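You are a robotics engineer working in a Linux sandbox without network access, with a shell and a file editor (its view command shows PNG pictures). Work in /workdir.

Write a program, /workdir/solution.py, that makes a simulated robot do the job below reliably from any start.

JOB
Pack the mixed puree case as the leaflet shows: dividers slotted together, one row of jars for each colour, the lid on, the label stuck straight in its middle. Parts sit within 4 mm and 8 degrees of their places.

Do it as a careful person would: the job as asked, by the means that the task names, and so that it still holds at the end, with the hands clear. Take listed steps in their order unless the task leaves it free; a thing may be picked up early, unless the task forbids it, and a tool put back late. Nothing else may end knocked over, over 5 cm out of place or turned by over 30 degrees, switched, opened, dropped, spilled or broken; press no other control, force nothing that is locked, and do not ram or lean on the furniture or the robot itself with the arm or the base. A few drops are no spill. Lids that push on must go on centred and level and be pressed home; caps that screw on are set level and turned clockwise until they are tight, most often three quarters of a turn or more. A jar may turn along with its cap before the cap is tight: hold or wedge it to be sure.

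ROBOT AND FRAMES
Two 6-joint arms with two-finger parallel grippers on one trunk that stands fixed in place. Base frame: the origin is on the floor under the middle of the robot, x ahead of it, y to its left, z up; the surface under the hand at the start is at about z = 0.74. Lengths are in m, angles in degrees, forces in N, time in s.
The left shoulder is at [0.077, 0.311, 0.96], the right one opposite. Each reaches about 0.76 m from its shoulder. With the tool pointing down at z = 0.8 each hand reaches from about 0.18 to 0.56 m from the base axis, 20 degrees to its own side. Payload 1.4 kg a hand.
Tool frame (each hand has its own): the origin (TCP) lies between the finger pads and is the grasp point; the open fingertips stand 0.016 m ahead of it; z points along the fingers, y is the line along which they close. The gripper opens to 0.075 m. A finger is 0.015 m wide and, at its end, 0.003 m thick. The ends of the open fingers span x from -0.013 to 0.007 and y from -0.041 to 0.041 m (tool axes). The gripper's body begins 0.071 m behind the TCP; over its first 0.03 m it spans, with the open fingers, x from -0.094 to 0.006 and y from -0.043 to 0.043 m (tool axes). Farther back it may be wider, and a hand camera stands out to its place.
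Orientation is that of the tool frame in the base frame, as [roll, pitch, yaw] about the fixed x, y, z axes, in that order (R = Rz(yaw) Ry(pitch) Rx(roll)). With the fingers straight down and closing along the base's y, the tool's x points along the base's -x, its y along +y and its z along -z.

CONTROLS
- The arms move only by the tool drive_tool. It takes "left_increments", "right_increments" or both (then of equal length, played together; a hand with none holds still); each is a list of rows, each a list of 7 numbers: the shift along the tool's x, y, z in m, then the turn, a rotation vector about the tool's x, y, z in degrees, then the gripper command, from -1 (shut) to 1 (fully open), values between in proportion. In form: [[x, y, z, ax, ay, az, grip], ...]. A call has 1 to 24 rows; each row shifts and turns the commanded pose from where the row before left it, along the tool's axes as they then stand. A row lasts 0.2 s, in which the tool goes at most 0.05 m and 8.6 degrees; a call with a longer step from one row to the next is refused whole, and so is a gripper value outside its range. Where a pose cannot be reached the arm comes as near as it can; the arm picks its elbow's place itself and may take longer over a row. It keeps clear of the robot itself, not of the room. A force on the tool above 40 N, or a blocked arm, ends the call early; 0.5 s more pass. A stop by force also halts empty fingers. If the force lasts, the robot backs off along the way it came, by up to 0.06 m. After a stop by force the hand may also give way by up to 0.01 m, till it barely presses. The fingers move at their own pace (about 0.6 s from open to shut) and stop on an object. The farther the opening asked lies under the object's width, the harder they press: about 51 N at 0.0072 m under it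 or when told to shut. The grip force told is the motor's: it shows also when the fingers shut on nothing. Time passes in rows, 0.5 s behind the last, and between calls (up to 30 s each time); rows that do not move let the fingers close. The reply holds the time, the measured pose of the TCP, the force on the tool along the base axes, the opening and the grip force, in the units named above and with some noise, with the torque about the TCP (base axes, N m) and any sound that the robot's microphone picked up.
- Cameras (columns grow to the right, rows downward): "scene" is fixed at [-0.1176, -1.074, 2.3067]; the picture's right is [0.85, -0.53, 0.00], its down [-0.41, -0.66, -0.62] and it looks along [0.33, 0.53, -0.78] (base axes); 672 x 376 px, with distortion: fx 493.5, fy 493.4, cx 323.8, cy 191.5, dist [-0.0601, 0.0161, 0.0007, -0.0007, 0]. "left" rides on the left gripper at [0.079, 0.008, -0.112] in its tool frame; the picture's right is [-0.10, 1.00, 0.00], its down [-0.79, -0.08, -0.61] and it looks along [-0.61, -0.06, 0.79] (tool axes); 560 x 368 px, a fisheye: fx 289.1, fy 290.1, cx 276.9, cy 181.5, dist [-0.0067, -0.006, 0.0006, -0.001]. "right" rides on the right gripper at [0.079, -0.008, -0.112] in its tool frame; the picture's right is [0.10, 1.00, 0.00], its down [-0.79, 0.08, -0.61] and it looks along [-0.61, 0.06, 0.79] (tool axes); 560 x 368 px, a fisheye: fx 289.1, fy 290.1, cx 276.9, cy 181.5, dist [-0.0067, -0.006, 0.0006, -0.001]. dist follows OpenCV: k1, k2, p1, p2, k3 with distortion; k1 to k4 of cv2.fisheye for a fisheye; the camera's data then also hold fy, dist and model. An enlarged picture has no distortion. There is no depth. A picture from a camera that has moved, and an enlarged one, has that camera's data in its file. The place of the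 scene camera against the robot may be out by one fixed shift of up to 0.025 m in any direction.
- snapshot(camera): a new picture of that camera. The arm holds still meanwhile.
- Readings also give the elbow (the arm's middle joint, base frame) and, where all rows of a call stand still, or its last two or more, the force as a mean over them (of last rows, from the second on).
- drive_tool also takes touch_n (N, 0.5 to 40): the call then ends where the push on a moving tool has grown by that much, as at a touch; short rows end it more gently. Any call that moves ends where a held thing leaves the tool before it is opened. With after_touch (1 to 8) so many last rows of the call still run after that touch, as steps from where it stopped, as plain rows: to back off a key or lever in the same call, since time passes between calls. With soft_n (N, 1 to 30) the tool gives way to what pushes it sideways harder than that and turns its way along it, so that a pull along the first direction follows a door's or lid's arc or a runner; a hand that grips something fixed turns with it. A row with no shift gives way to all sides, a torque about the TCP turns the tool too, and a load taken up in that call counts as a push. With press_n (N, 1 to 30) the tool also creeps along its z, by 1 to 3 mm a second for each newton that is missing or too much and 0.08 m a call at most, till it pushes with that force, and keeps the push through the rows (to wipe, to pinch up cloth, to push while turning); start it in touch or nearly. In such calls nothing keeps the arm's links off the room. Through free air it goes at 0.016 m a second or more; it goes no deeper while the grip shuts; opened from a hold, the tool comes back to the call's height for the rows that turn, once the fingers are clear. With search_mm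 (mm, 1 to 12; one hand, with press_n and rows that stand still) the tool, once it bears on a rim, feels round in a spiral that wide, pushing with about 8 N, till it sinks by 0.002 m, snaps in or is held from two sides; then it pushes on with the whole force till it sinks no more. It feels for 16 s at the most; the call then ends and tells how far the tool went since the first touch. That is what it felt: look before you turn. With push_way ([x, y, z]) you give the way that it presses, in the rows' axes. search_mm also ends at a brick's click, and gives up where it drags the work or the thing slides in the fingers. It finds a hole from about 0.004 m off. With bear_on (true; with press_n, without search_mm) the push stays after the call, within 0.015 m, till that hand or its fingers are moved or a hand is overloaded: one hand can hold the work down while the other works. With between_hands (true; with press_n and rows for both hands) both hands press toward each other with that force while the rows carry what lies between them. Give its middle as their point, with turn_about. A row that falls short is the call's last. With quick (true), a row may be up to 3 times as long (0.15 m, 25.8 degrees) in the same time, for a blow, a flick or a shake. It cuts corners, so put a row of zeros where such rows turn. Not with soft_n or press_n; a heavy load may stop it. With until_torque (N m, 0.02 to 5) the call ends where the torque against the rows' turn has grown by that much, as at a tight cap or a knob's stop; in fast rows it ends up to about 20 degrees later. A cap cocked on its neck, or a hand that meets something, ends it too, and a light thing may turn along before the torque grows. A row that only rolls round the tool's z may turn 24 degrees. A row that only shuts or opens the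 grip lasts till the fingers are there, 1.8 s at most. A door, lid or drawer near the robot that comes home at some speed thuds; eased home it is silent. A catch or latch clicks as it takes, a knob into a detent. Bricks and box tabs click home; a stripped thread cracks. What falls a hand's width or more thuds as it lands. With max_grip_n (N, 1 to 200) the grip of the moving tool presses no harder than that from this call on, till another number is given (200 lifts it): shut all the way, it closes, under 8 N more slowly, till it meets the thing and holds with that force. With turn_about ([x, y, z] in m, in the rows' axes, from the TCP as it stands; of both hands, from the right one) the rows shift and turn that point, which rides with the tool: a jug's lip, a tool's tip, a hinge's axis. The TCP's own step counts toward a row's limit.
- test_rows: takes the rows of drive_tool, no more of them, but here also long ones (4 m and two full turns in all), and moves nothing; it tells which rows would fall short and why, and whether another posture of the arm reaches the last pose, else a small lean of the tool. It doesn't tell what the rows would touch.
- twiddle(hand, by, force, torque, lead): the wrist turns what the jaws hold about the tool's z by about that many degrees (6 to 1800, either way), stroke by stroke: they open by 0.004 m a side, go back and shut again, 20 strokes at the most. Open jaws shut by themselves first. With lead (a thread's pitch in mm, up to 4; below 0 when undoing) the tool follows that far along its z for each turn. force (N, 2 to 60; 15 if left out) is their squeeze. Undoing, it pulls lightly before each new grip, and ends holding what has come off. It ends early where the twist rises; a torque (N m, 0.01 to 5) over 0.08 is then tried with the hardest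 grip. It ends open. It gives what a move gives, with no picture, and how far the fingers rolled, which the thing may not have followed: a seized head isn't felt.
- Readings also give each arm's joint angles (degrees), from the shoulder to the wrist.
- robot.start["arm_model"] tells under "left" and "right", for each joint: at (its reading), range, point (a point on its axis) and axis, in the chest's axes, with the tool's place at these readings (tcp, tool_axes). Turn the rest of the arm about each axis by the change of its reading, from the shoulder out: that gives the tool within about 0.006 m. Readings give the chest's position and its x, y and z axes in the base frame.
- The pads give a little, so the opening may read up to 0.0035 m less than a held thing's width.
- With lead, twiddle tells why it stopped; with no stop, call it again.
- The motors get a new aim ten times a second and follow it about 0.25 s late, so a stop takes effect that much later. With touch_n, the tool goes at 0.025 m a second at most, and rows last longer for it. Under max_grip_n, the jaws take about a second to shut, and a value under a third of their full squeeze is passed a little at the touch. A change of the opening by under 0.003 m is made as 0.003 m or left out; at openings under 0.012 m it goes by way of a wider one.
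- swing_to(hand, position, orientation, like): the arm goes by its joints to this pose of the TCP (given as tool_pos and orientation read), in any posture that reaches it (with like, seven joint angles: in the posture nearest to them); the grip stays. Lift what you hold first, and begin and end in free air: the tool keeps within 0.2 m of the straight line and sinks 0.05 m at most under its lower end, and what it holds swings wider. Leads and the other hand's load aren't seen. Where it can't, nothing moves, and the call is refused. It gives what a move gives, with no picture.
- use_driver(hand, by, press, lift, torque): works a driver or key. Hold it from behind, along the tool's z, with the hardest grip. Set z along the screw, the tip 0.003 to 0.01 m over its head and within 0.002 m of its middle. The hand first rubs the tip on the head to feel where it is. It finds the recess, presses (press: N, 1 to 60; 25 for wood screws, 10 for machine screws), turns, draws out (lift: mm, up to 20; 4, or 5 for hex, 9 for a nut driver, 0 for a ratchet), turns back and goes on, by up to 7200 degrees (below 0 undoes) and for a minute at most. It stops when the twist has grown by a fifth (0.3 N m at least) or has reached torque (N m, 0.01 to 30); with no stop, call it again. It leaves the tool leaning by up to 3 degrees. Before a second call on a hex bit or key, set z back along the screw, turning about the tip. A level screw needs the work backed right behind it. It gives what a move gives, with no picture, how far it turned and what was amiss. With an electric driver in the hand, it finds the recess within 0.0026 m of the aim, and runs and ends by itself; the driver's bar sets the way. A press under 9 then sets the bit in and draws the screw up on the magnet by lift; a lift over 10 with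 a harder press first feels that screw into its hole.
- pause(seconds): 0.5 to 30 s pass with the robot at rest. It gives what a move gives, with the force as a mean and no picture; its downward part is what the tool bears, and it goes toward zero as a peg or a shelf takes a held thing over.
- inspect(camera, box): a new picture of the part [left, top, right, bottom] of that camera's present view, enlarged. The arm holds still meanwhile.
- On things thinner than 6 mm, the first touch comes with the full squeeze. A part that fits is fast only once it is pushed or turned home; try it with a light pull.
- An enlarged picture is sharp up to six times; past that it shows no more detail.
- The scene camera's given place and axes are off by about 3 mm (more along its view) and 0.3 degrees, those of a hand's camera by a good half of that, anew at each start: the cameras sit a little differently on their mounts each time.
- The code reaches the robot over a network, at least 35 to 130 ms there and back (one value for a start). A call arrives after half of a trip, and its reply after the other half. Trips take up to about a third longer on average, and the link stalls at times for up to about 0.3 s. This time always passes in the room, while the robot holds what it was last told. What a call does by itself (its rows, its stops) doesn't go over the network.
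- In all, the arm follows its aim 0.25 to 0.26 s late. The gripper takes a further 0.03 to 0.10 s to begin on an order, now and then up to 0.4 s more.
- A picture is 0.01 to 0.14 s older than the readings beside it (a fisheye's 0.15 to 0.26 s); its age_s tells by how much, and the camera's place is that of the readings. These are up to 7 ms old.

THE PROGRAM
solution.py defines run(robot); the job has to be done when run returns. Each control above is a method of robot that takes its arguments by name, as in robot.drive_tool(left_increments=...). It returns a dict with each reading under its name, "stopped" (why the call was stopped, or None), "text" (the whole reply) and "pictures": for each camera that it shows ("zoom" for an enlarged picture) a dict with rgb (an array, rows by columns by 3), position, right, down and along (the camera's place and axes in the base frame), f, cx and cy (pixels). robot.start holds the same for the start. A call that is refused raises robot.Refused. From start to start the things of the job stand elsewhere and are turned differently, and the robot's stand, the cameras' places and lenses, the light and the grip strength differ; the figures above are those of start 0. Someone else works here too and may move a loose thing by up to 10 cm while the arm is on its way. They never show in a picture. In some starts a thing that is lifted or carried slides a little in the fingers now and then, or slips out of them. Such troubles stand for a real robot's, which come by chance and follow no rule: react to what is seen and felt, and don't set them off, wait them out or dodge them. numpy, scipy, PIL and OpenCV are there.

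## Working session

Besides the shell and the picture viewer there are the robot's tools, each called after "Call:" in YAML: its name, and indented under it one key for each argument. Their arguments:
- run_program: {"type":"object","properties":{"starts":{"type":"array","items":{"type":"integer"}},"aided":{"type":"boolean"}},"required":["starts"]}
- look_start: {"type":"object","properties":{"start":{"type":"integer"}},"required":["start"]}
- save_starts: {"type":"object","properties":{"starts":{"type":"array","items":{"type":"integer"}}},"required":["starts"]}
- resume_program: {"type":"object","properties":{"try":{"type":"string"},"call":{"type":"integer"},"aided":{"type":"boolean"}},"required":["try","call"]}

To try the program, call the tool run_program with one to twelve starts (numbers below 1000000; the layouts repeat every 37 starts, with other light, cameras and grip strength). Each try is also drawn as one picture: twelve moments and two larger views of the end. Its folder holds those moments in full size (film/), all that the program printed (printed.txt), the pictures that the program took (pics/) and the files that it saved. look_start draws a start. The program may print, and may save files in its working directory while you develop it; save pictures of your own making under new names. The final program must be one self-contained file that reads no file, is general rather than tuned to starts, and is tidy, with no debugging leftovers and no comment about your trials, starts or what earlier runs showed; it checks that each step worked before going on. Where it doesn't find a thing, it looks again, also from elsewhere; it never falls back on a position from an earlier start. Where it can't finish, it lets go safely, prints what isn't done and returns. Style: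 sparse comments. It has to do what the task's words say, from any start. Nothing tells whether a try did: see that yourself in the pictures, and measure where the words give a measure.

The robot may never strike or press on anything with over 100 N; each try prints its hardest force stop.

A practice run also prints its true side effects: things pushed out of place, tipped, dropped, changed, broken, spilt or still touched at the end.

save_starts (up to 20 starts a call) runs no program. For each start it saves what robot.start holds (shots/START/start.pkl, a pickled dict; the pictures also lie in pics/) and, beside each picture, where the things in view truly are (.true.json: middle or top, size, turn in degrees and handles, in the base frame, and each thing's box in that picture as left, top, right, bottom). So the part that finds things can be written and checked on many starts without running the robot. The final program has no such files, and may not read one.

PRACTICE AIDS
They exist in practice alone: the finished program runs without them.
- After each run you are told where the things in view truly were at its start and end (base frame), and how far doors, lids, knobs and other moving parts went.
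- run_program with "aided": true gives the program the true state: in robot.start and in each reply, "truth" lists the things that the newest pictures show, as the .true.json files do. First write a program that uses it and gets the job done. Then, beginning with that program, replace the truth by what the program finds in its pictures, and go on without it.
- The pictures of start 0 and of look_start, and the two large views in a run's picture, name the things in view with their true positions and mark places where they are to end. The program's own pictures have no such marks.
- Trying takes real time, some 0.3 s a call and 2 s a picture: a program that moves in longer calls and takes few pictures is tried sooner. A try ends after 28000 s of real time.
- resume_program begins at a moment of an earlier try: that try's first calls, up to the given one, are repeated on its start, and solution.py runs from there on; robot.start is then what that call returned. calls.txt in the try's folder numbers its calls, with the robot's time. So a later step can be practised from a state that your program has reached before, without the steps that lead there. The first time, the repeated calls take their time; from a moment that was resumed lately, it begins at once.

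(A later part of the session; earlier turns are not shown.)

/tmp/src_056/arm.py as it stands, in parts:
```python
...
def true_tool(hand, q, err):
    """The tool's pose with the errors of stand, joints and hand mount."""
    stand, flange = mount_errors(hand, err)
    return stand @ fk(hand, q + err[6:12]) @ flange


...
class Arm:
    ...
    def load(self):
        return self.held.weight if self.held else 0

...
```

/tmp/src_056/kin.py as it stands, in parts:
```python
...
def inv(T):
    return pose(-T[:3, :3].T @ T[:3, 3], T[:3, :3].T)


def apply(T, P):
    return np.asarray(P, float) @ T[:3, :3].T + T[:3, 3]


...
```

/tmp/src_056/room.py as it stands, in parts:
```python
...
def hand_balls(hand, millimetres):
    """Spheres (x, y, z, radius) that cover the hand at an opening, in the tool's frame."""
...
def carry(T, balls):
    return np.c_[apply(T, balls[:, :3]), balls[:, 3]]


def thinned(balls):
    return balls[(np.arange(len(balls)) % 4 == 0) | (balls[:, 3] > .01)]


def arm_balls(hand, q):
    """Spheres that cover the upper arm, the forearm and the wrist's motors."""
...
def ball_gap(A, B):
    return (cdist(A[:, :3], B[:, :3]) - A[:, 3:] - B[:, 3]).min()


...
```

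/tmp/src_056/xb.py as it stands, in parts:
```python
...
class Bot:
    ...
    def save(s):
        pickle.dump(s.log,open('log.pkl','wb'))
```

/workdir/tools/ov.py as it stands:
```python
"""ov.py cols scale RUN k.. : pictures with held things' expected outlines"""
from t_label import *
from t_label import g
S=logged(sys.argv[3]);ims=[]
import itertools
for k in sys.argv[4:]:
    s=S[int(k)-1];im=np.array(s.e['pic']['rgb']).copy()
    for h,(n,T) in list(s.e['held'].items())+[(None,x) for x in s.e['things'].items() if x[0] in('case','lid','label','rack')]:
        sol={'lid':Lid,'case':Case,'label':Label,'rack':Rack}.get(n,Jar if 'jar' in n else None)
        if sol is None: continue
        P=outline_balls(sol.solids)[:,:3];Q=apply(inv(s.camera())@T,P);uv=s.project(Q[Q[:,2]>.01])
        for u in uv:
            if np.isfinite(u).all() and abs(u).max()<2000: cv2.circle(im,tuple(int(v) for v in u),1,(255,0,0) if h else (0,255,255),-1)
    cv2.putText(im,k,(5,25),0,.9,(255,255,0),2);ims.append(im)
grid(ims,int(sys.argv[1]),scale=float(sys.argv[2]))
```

View /tmp/m.png

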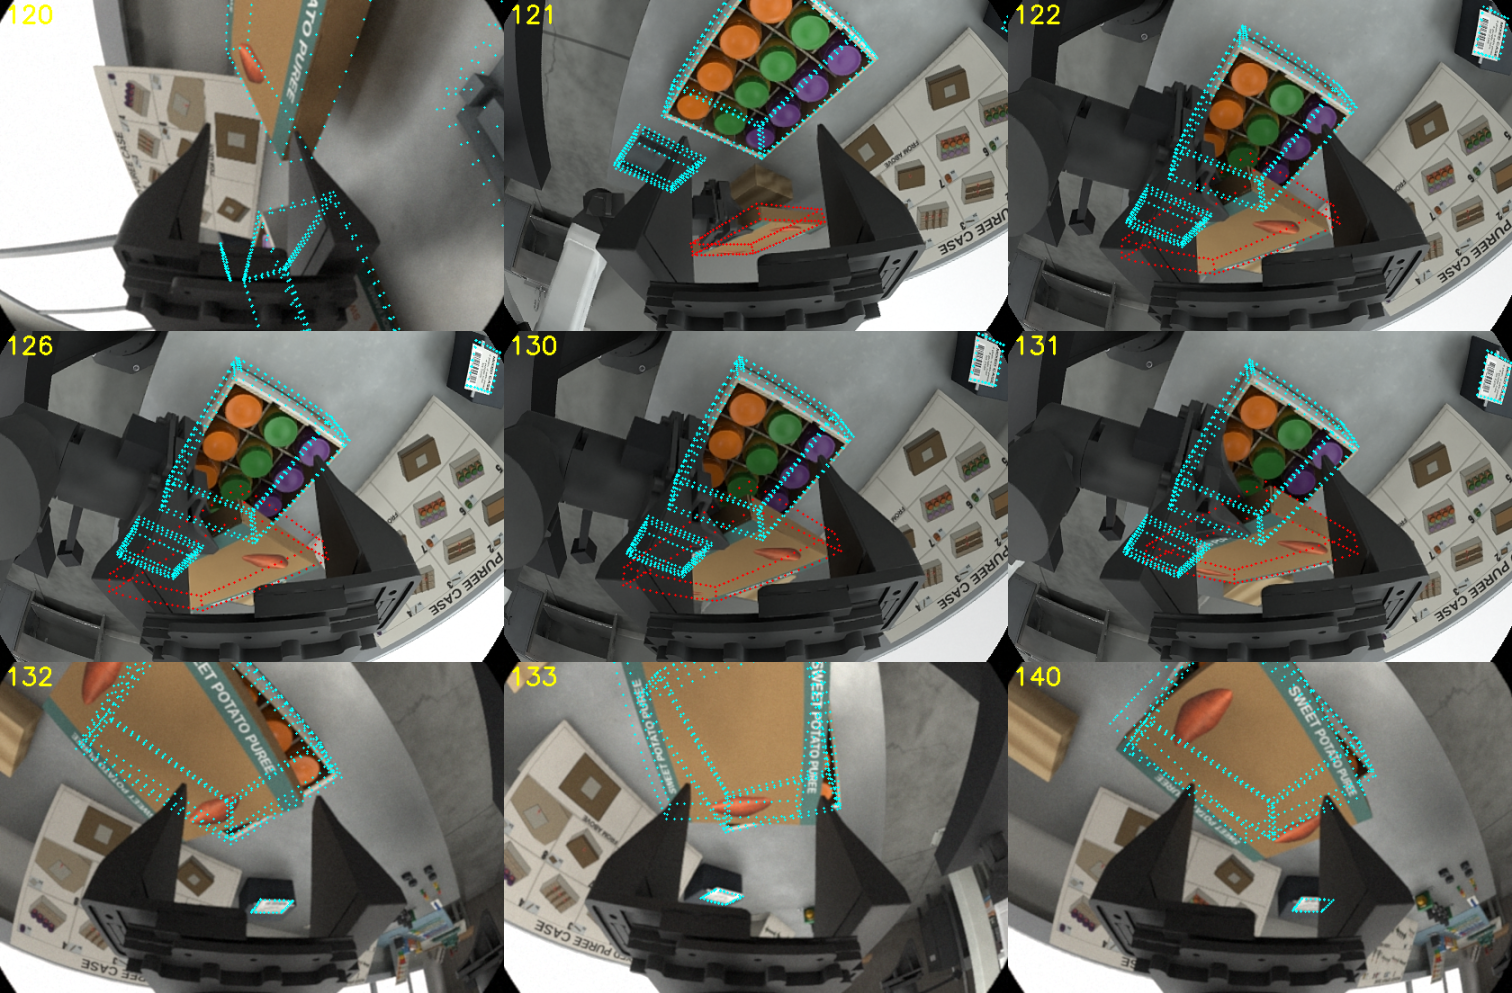

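```bash
cd /workdir/tools; sed -n '843,862p' ../runs/056_start39/calls.txt | cut -c1-260; python - <<'E'
import pickle,numpy as np
np.set_printoptions(precision=1,suppress=True,linewidth=200)
L=pickle.load(open('/workdir/runs/056_start39/log.pkl','rb'))
for m in L['moves']:
    if m['k'] in(130,131): print(m['hand'],m['k'],m['n'],'q',np.degrees(m['q']),'want',np.degrees(m['want']),'cmd',np.degrees(m['cmd']))
for k in (119,120,121,122,130,131,132,133):
    e=L['log'][k-1]; print(k,e['hand'],e['tool'][:3,3]*1e3,[(t['name'],t['centre'],t['yaw'],t['tilt']) for t in e['truth'] if 'lid' in t['name'] or 'case' in t['name'] or 'label' in t['name']])
E
ls ../runs/056_start39/film
```

```text
843 1257.6 s snapshot
844 1258.6 s swing_to
845 1264.2 s drive_tool
846 1264.3 s snapshot
847 1269.8 s drive_tool
848 1270.7 s drive_tool
849 1270.8 s snapshot
850 1271.9 s drive_tool
851 1272.9 s drive_tool
852 1274.0 s drive_tool
853 1275.0 s drive_tool
854 1276.1 s drive_tool
855 1277.1 s drive_tool
856 1282.5 s drive_tool
857 1283.4 s drive_tool
858 1288.8 s drive_tool
859 1294.3 s drive_tool
860 1295.7 s drive_tool
861 1299.1 s drive_tool
862 1303.8 s drive_tool
right 130 21 q [ 58.   35.9 122.4 -57.7  35.7  65.3] want [ 62.1  37.  122.5 -55.4  44.2  68.4] cmd [ 62.4  36.9 122.5 -57.7  45.1  69.8]
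right 131 1 q [ 58.1  35.8 122.5 -57.5  35.9  65.2] want [ 62.5  36.6 122.9 -54.7  44.   67.6] cmd [ 64.3  37.  122.9 -55.2  45.4  69.6]
right 131 1 q [ 58.2  35.8 122.6 -57.2  35.9  65.2] want [ 62.6  36.6 122.9 -54.7  44.   67.6] cmd [ 64.4  37.3 123.2 -55.   45.9  70.1]
right 131 1 q [ 58.2  35.9 122.6 -57.1  35.9  65.2] want [ 62.6  36.7 122.9 -54.7  44.   67.7] cmd [ 64.9  37.7 123.3 -54.5  46.4  70.6]
right 131 1 q [ 58.3  35.9 122.9 -57.3  35.9  65.3] want [ 62.7  36.7 122.9 -54.7  44.   67.7] cmd [ 65.4  37.9 123.5 -54.   46.9  71.1]
right 131 1 q [ 58.3  35.9 122.9 -57.1  36.   65.3] want [ 62.7  36.7 122.9 -54.7  44.   67.7] cmd [ 65.9  38.1 121.7 -53.5  47.3  71.6]
right 131 1 q [ 58.5  36.4 122.5 -57.1  35.9  65.3] want [ 62.7  36.8 122.9 -54.7  43.9  67.7] cmd [ 66.4  38.4 121.4 -53.   47.8  72.1]
right 131 22 q [ 59.   40.7 122.  -65.6  35.4  67. ] want [ 62.7  42.3 122.6 -60.   43.7  67.7] cmd [ 66.9  43.8 121.5 -60.1  48.3  72.6]
right 131 21 q [ 59.5  41.6 121.  -64.7  34.8  66.6] want [ 64.1  42.6 121.6 -58.7  42.4  67. ] cmd [ 68.8  44.6 120.3 -56.3  47.5  72.6]
right 131 21 q [ 59.8  43.1 120.4 -66.1  34.4  66.1] want [ 64.1  44.4 121.3 -60.4  42.4  67. ] cmd [ 69.3  46.7 120.5 -57.3  47.9  72.4]
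right 131 11 q [ 71.6  42.1 127.7 -59.5  42.8  69.1] want [ 68.2  40.7 127.2 -61.3  38.4  65.1] cmd [ 71.3  40.5 128.3 -60.1  42.1  68.4]
left 131 17 q [ 33.9  -1.4  98.8  69.8  88.4 -27.9] want [ 33.3  -1.3  99.1  70.   88.5 -27.4] cmd [ 33.7  -2.   99.6  68.8  89.1 -27.9]
right 131 4 q [ 74.   37.6 128.5 -51.8  42.6  68.8] want [ 71.5  37.2 128.4 -54.3  42.8  69.1] cmd [ 74.1  36.6 129.  -51.   42.1  68.4]
right 131 4 q [ 76.   33.3 128.6 -44.6  42.7  68.8] want [ 74.   32.9 128.7 -46.3  42.8  68.9] cmd [ 76.1  31.9 129.2 -43.5  42.1  68.4]
right 131 4 q [ 77.5  28.7 127.6 -37.1  42.6  68.7] want [ 75.9  28.8 128.3 -38.9  42.7  68.8] cmd [ 77.6  27.4 127.1 -36.6  42.1  68.4]
right 131 4 q [ 78.3  24.3 126.6 -30.1  42.6  68.8] want [ 77.4  24.6 126.8 -31.2  42.8  68.8] cmd [ 78.5  23.  126.  -29.4  42.1  68.4]
right 131 4 q [ 78.5  20.3 125.2 -23.8  42.7  68.8] want [ 78.2  20.6 125.2 -24.1  42.8  68.8] cmd [ 78.9  18.9 124.4 -22.8  42.1  68.4]
right 131 4 q [ 78.4  16.6 123.4 -18.3  42.7  68.9] want [ 78.3  17.  123.3 -17.7  42.8  68.9] cmd [ 78.6  15.2 122.4 -16.9  42.1  68.4]
right 131 19 q [34.  38.1 59.5 70.8 96.6  5.1] want [33.4 38.1 59.6 70.1 91.7  1.7] cmd [33.8 39.3 58.6 71.4 97.2  4.5]
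119 right [ 588.6 -323.5  894.8] [('puree case', [0.478, -0.028, 0.777], -95.0, 0)]
120 right [ 530.6 -248.1  833.6] [('puree case', [0.478, -0.028, 0.777], -95.0, 0)]
121 left [413.2  34.5 996.5] [('puree case', [0.478, -0.028, 0.777], -95.0, 0)]
122 left [402.5  85.6 997.8] [('puree case', [0.478, -0.028, 0.777], -95.0, 0)]
130 left [ 400.6   86.4 1001. ] [('puree case', [0.478, -0.028, 0.777], -95.0, 0)]
131 left [396.   85.8 997.4] [('puree case', [0.478, -0.028, 0.777], -95.0, 0)]
132 right [406.3 -42.2 951.9] [('puree case', [0.478, -0.028, 0.777], -95.0, 0)]
133 right [ 450.  -106.8  960.6] [('puree case', [0.478, -0.028, 0.777], -95.0, 0)]
00_0s.png
01_57s.png
02_115s.png
03_181s.png
04_282s.png
05_441s.png
06_679s.png
07_837s.png
08_1040s.png
09_1283s.png
10_1579s.png
11_1897s.png
```

View /workdir/runs/056_start39/film.png

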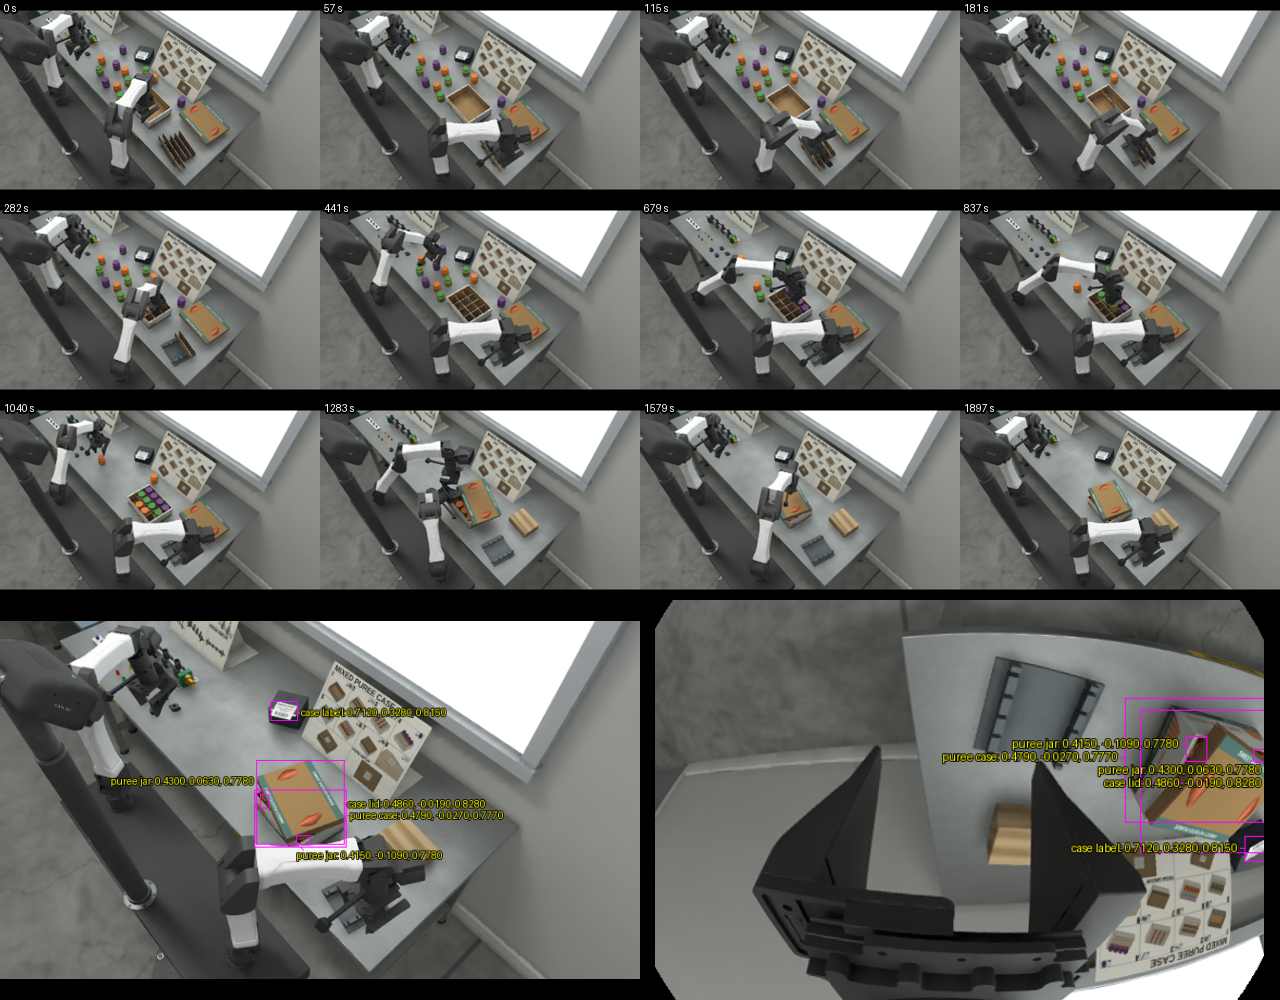

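```bash
cd /workdir/tools; python - <<'E'
from PIL import Image
im=Image.open('/workdir/runs/056_start39/film/09_1283s.png');print(im.size)
w,h=im.size
a=im.crop((int(w*.2),int(h*.1),int(w*.75),int(h*.9))).resize((1100,int(1100*.8*h/(.55*w))),Image.LANCZOS)
import pickle,numpy as np
L=pickle.load(open('/workdir/runs/056_start39/log.pkl','rb'))
b=Image.fromarray(np.array(L['log'][130]['pic']['rgb'])).resize((1100,723),Image.LANCZOS)
W=Image.new('RGB',(1100,a.size[1]+723));W.paste(a,(0,0));W.paste(b,(0,a.size[1]));W.save('/tmp/m.png')
E
grep -E "^#(12[0-9]|13[01])/" ../runs/056_start39/log.txt | grep text | cut -c1-300
```

```text
(640, 400)
```

View /tmp/m.png

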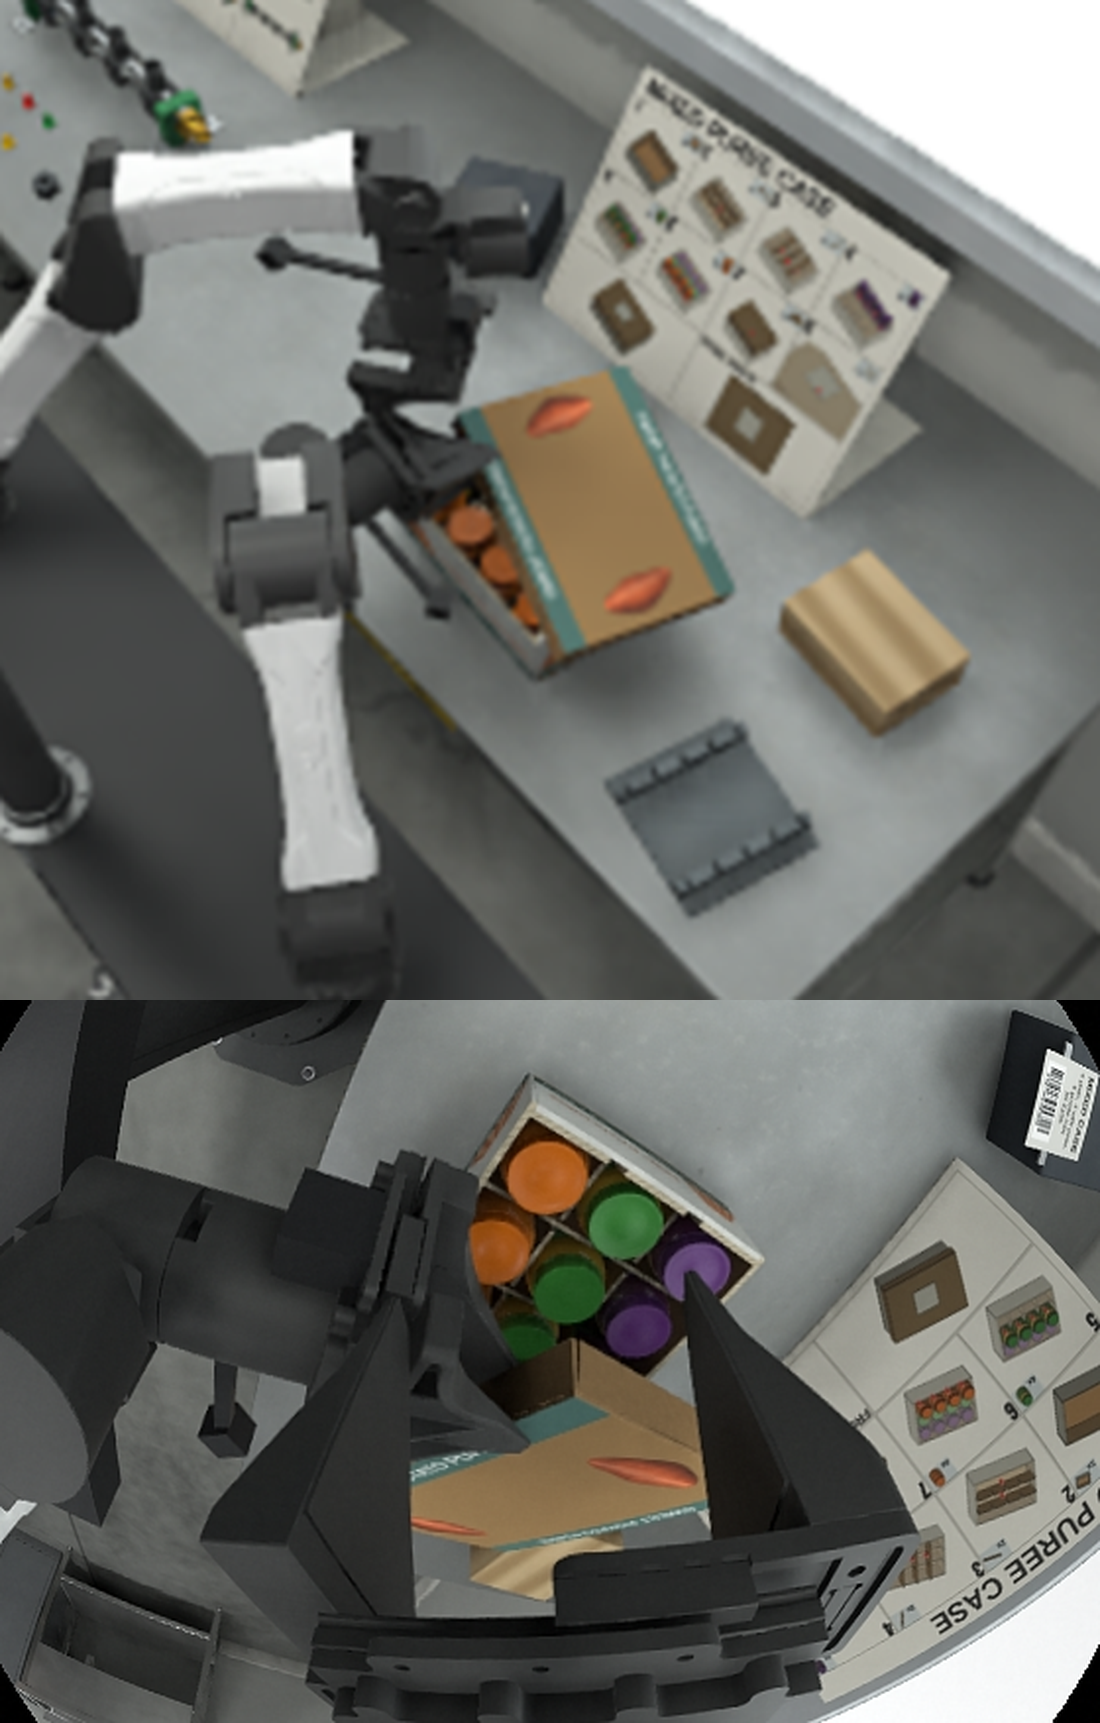

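```bash
cd /workdir/tools; cat > t_gap.py <<'E'
from t_label import *
from t_label import g
L=pickle.load(open('/workdir/runs/%s/log.pkl'%sys.argv[1],'rb'))
for k in map(int,sys.argv[2:]):
    e=L['log'][k-1]; 
    TL=e['tool']; 
    er=[x for x in L['log'][:k] if x['hand']=='right'][-1]['err']
    for m in L['moves']:
        if m['k']==k and m['hand']=='right':
            TR=true_tool('right',m['q'],er)
            A=carry(TL,hand_balls('left',75));B=carry(TR,hand_balls('right',30));C=arm_balls('right',m['q'])
            D=cdist(A[:,:3],B[:,:3])-A[:,3:]-B[:,3];i,j=np.unravel_index(D.argmin(),D.shape)
            print(k,m['n'],'gap hand %.3f thin %.3f arm %.3f'%(D.min(),ball_gap(thinned(A),thinned(B)),ball_gap(A,C)),'tips in right tool',apply(inv(TR)@TL,[[0,.04,.016],[0,-.04,.016]]).round(3).tolist(),hand_balls('right',30)[j].round(3))
E
python t_gap.py 056_start39 129 130 131 | head -14; python t_gap.py 056_start52 173 177 181 185 186| head; timeout 200 python ov.py 3 .9 056_start52 172 173 174 178 182 186; grep -v "text \[\]" ../runs/056_start52/log.txt | sed -n '/^#171\/979 note strain/,/^#190/p' | cut -c1-200
```

```text
129 21 gap hand 0.003 thin 0.060 arm 0.046 tips in right tool [[-0.08, -0.033, 0.021], [-0.025, -0.03, -0.037]] [-0.033 -0.031 -0.043  0.   ]
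130 21 gap hand 0.003 thin 0.064 arm 0.037 tips in right tool [[-0.122, -0.025, 0.011], [-0.081, -0.027, -0.058]] [-0.086 -0.038 -0.077  0.008]
131 1 gap hand -0.001 thin 0.062 arm 0.034 tips in right tool [[-0.121, -0.022, 0.007], [-0.078, -0.025, -0.06]] [-0.086 -0.038 -0.077  0.008]
131 1 gap hand 0.000 thin 0.063 arm 0.034 tips in right tool [[-0.122, -0.024, 0.007], [-0.078, -0.026, -0.06]] [-0.086 -0.038 -0.077  0.008]
131 1 gap hand 0.001 thin 0.064 arm 0.035 tips in right tool [[-0.121, -0.025, 0.007], [-0.078, -0.027, -0.06]] [-0.086 -0.038 -0.077  0.008]
131 1 gap hand 0.002 thin 0.065 arm 0.036 tips in right tool [[-0.122, -0.026, 0.008], [-0.079, -0.029, -0.059]] [-0.086 -0.038 -0.077  0.008]
131 1 gap hand 0.002 thin 0.065 arm 0.036 tips in right tool [[-0.122, -0.027, 0.009], [-0.078, -0.029, -0.059]] [-0.086 -0.038 -0.077  0.008]
131 1 gap hand 0.003 thin 0.067 arm 0.036 tips in right tool [[-0.12, -0.029, 0.009], [-0.077, -0.031, -0.059]] [-0.079 -0.031 -0.063  0.   ]
131 22 gap hand 0.009 thin 0.078 arm 0.045 tips in right tool [[-0.119, -0.035, 0.011], [-0.077, -0.041, -0.057]] [-0.079 -0.031 -0.063  0.   ]
131 21 gap hand 0.012 thin 0.082 arm 0.047 tips in right tool [[-0.116, -0.041, 0.012], [-0.074, -0.047, -0.056]] [-0.072 -0.038 -0.077  0.008]
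131 21 gap hand 0.015 thin 0.083 arm 0.050 tips in right tool [[-0.116, -0.046, 0.012], [-0.074, -0.053, -0.055]] [-0.072 -0.038 -0.077  0.008]
131 11 gap hand 0.098 thin 0.168 arm 0.138 tips in right tool [[-0.021, -0.144, 0.076], [-0.0, -0.126, 0.001]] [ 0.006 -0.033 -0.033  0.   ]
131 4 gap hand 0.096 thin 0.166 arm 0.148 tips in right tool [[0.001, -0.143, 0.087], [0.019, -0.12, 0.012]] [ 0.006 -0.029 -0.024  0.   ]
131 4 gap hand 0.093 thin 0.161 arm 0.157 tips in right tool [[0.02, -0.136, 0.096], [0.036, -0.11, 0.022]] [ 0.006 -0.022 -0.003  0.   ]
173 23 gap hand 0.023 thin 0.076 arm 0.083 tips in right tool [[-0.069, -0.057, 0.077], [-0.02, -0.041, 0.016]] [-0.015 -0.018  0.007  0.   ]
177 23 gap hand 0.020 thin 0.074 arm 0.084 tips in right tool [[-0.078, -0.043, 0.078], [-0.028, -0.03, 0.017]] [-0.018 -0.018  0.002  0.   ]
181 23 gap hand 0.017 thin 0.067 arm 0.081 tips in right tool [[-0.081, -0.036, 0.073], [-0.031, -0.024, 0.012]] [-0.018 -0.018  0.002  0.   ]
185 23 gap hand 0.018 thin 0.076 arm 0.084 tips in right tool [[-0.071, -0.05, 0.075], [-0.023, -0.035, 0.012]] [-0.018 -0.018  0.002  0.   ]
186 24 gap hand 0.249 thin 0.254 arm 0.210 tips in right tool [[-0.422, -0.027, -0.169], [-0.389, -0.021, -0.242]] [-0.044  0.    -0.166  0.04 ]
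#171/979 note strain 1.479
#171/979 note lid plan (0.5869 -0.3435 0.7696|[0.  0.  4.4]) [  0. -90.  12.  12.]
#172/983 check right lid n88/92 odd1.0 d[-0.6 -0.3 -0. ] [-0.1  0.  -0. ]
#172/990 pinched 0.0293 0.03224
#173/996 check left case n118/118 odd0.9 d[-0.1 -0.1 -0.7] [ 0.1 -0.  -0. ]
#174/999 watch lid None
#174/999 note trouble the lid is not seen in the hand
#174/999 state 2
#175/1005 check left case n116/116 odd0.5 d[ 1.   0.1 -0.3] [0.1 0.  0.1]
#176/1007 check left case n109/109 odd1.2 d[-1.   0.8 -0.3] [ 0.1  0.  -0.1]
#177/1011 check left case n123/123 odd0.9 d[-0.3  0.2 -0.7] [ 0.1 -0.  -0.1]
#178/1014 watch lid None
#178/1014 note trouble the lid is not seen in the hand
#178/1014 state 2
#179/1021 check left case n115/115 odd0.3 d[ 0.5 -0.3  0.2] [-0.   0.   0.1]
#180/1023 check left case n110/110 odd0.9 d[-0.5  0.9  0. ] [ 0.1  0.  -0. ]
#181/1027 check left case n126/126 odd0.9 d[-0.1  0.2 -0.7] [ 0.  -0.  -0.1]
#182/1030 watch lid None
#182/1030 note trouble the lid is not seen in the hand
#182/1030 state 2
#183/1039 check left case n115/115 odd0.2 d[ 0.5 -0.3  0. ] [0.  0.  0.1]
#184/1041 check left case n110/110 odd0.8 d[-0.3  0.7 -0.1] [ 0.1  0.  -0. ]
#185/1045 check left case n126/126 odd0.4 d[-0.2 -0.8 -0.2] [0.  0.  0.1]
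#186/1048 watch lid None
#186/1048 note trouble the lid is not seen in the hand
#186/1048 state 2
#186/1049 text ['stopped in row 6 (left hand): the force on the tool passed its limit at 40 N (the readings are from after the stop); the commanded pose is now the measured one']
#186/1049 stopped left stopped in row 6 (left hand): the force on the tool passed its limit at 40 N (the readings are from after the stop); the commanded pose is now the measured one
#186/1049 note trouble stopped in row 6 (left hand): the force on the tool passed its limit at 40 N (the readings are from after the stop); the commanded pose is now the measured one
#186/1049 state 2
#187/1057 check left case n116/116 odd0.2 d[0.6 0.1 0.1] [-0.  0. -0.]
#188/1059 check left case n110/110 odd1.2 d[-0.7  1.1 -0. ] [ 0.1  0.  -0.1]
#189/1063 check left case n126/126 odd0.3 d[-0.7 -0.  -0.2] [-0.  -0.  -0.1]
#190/1066 watch lid None
```

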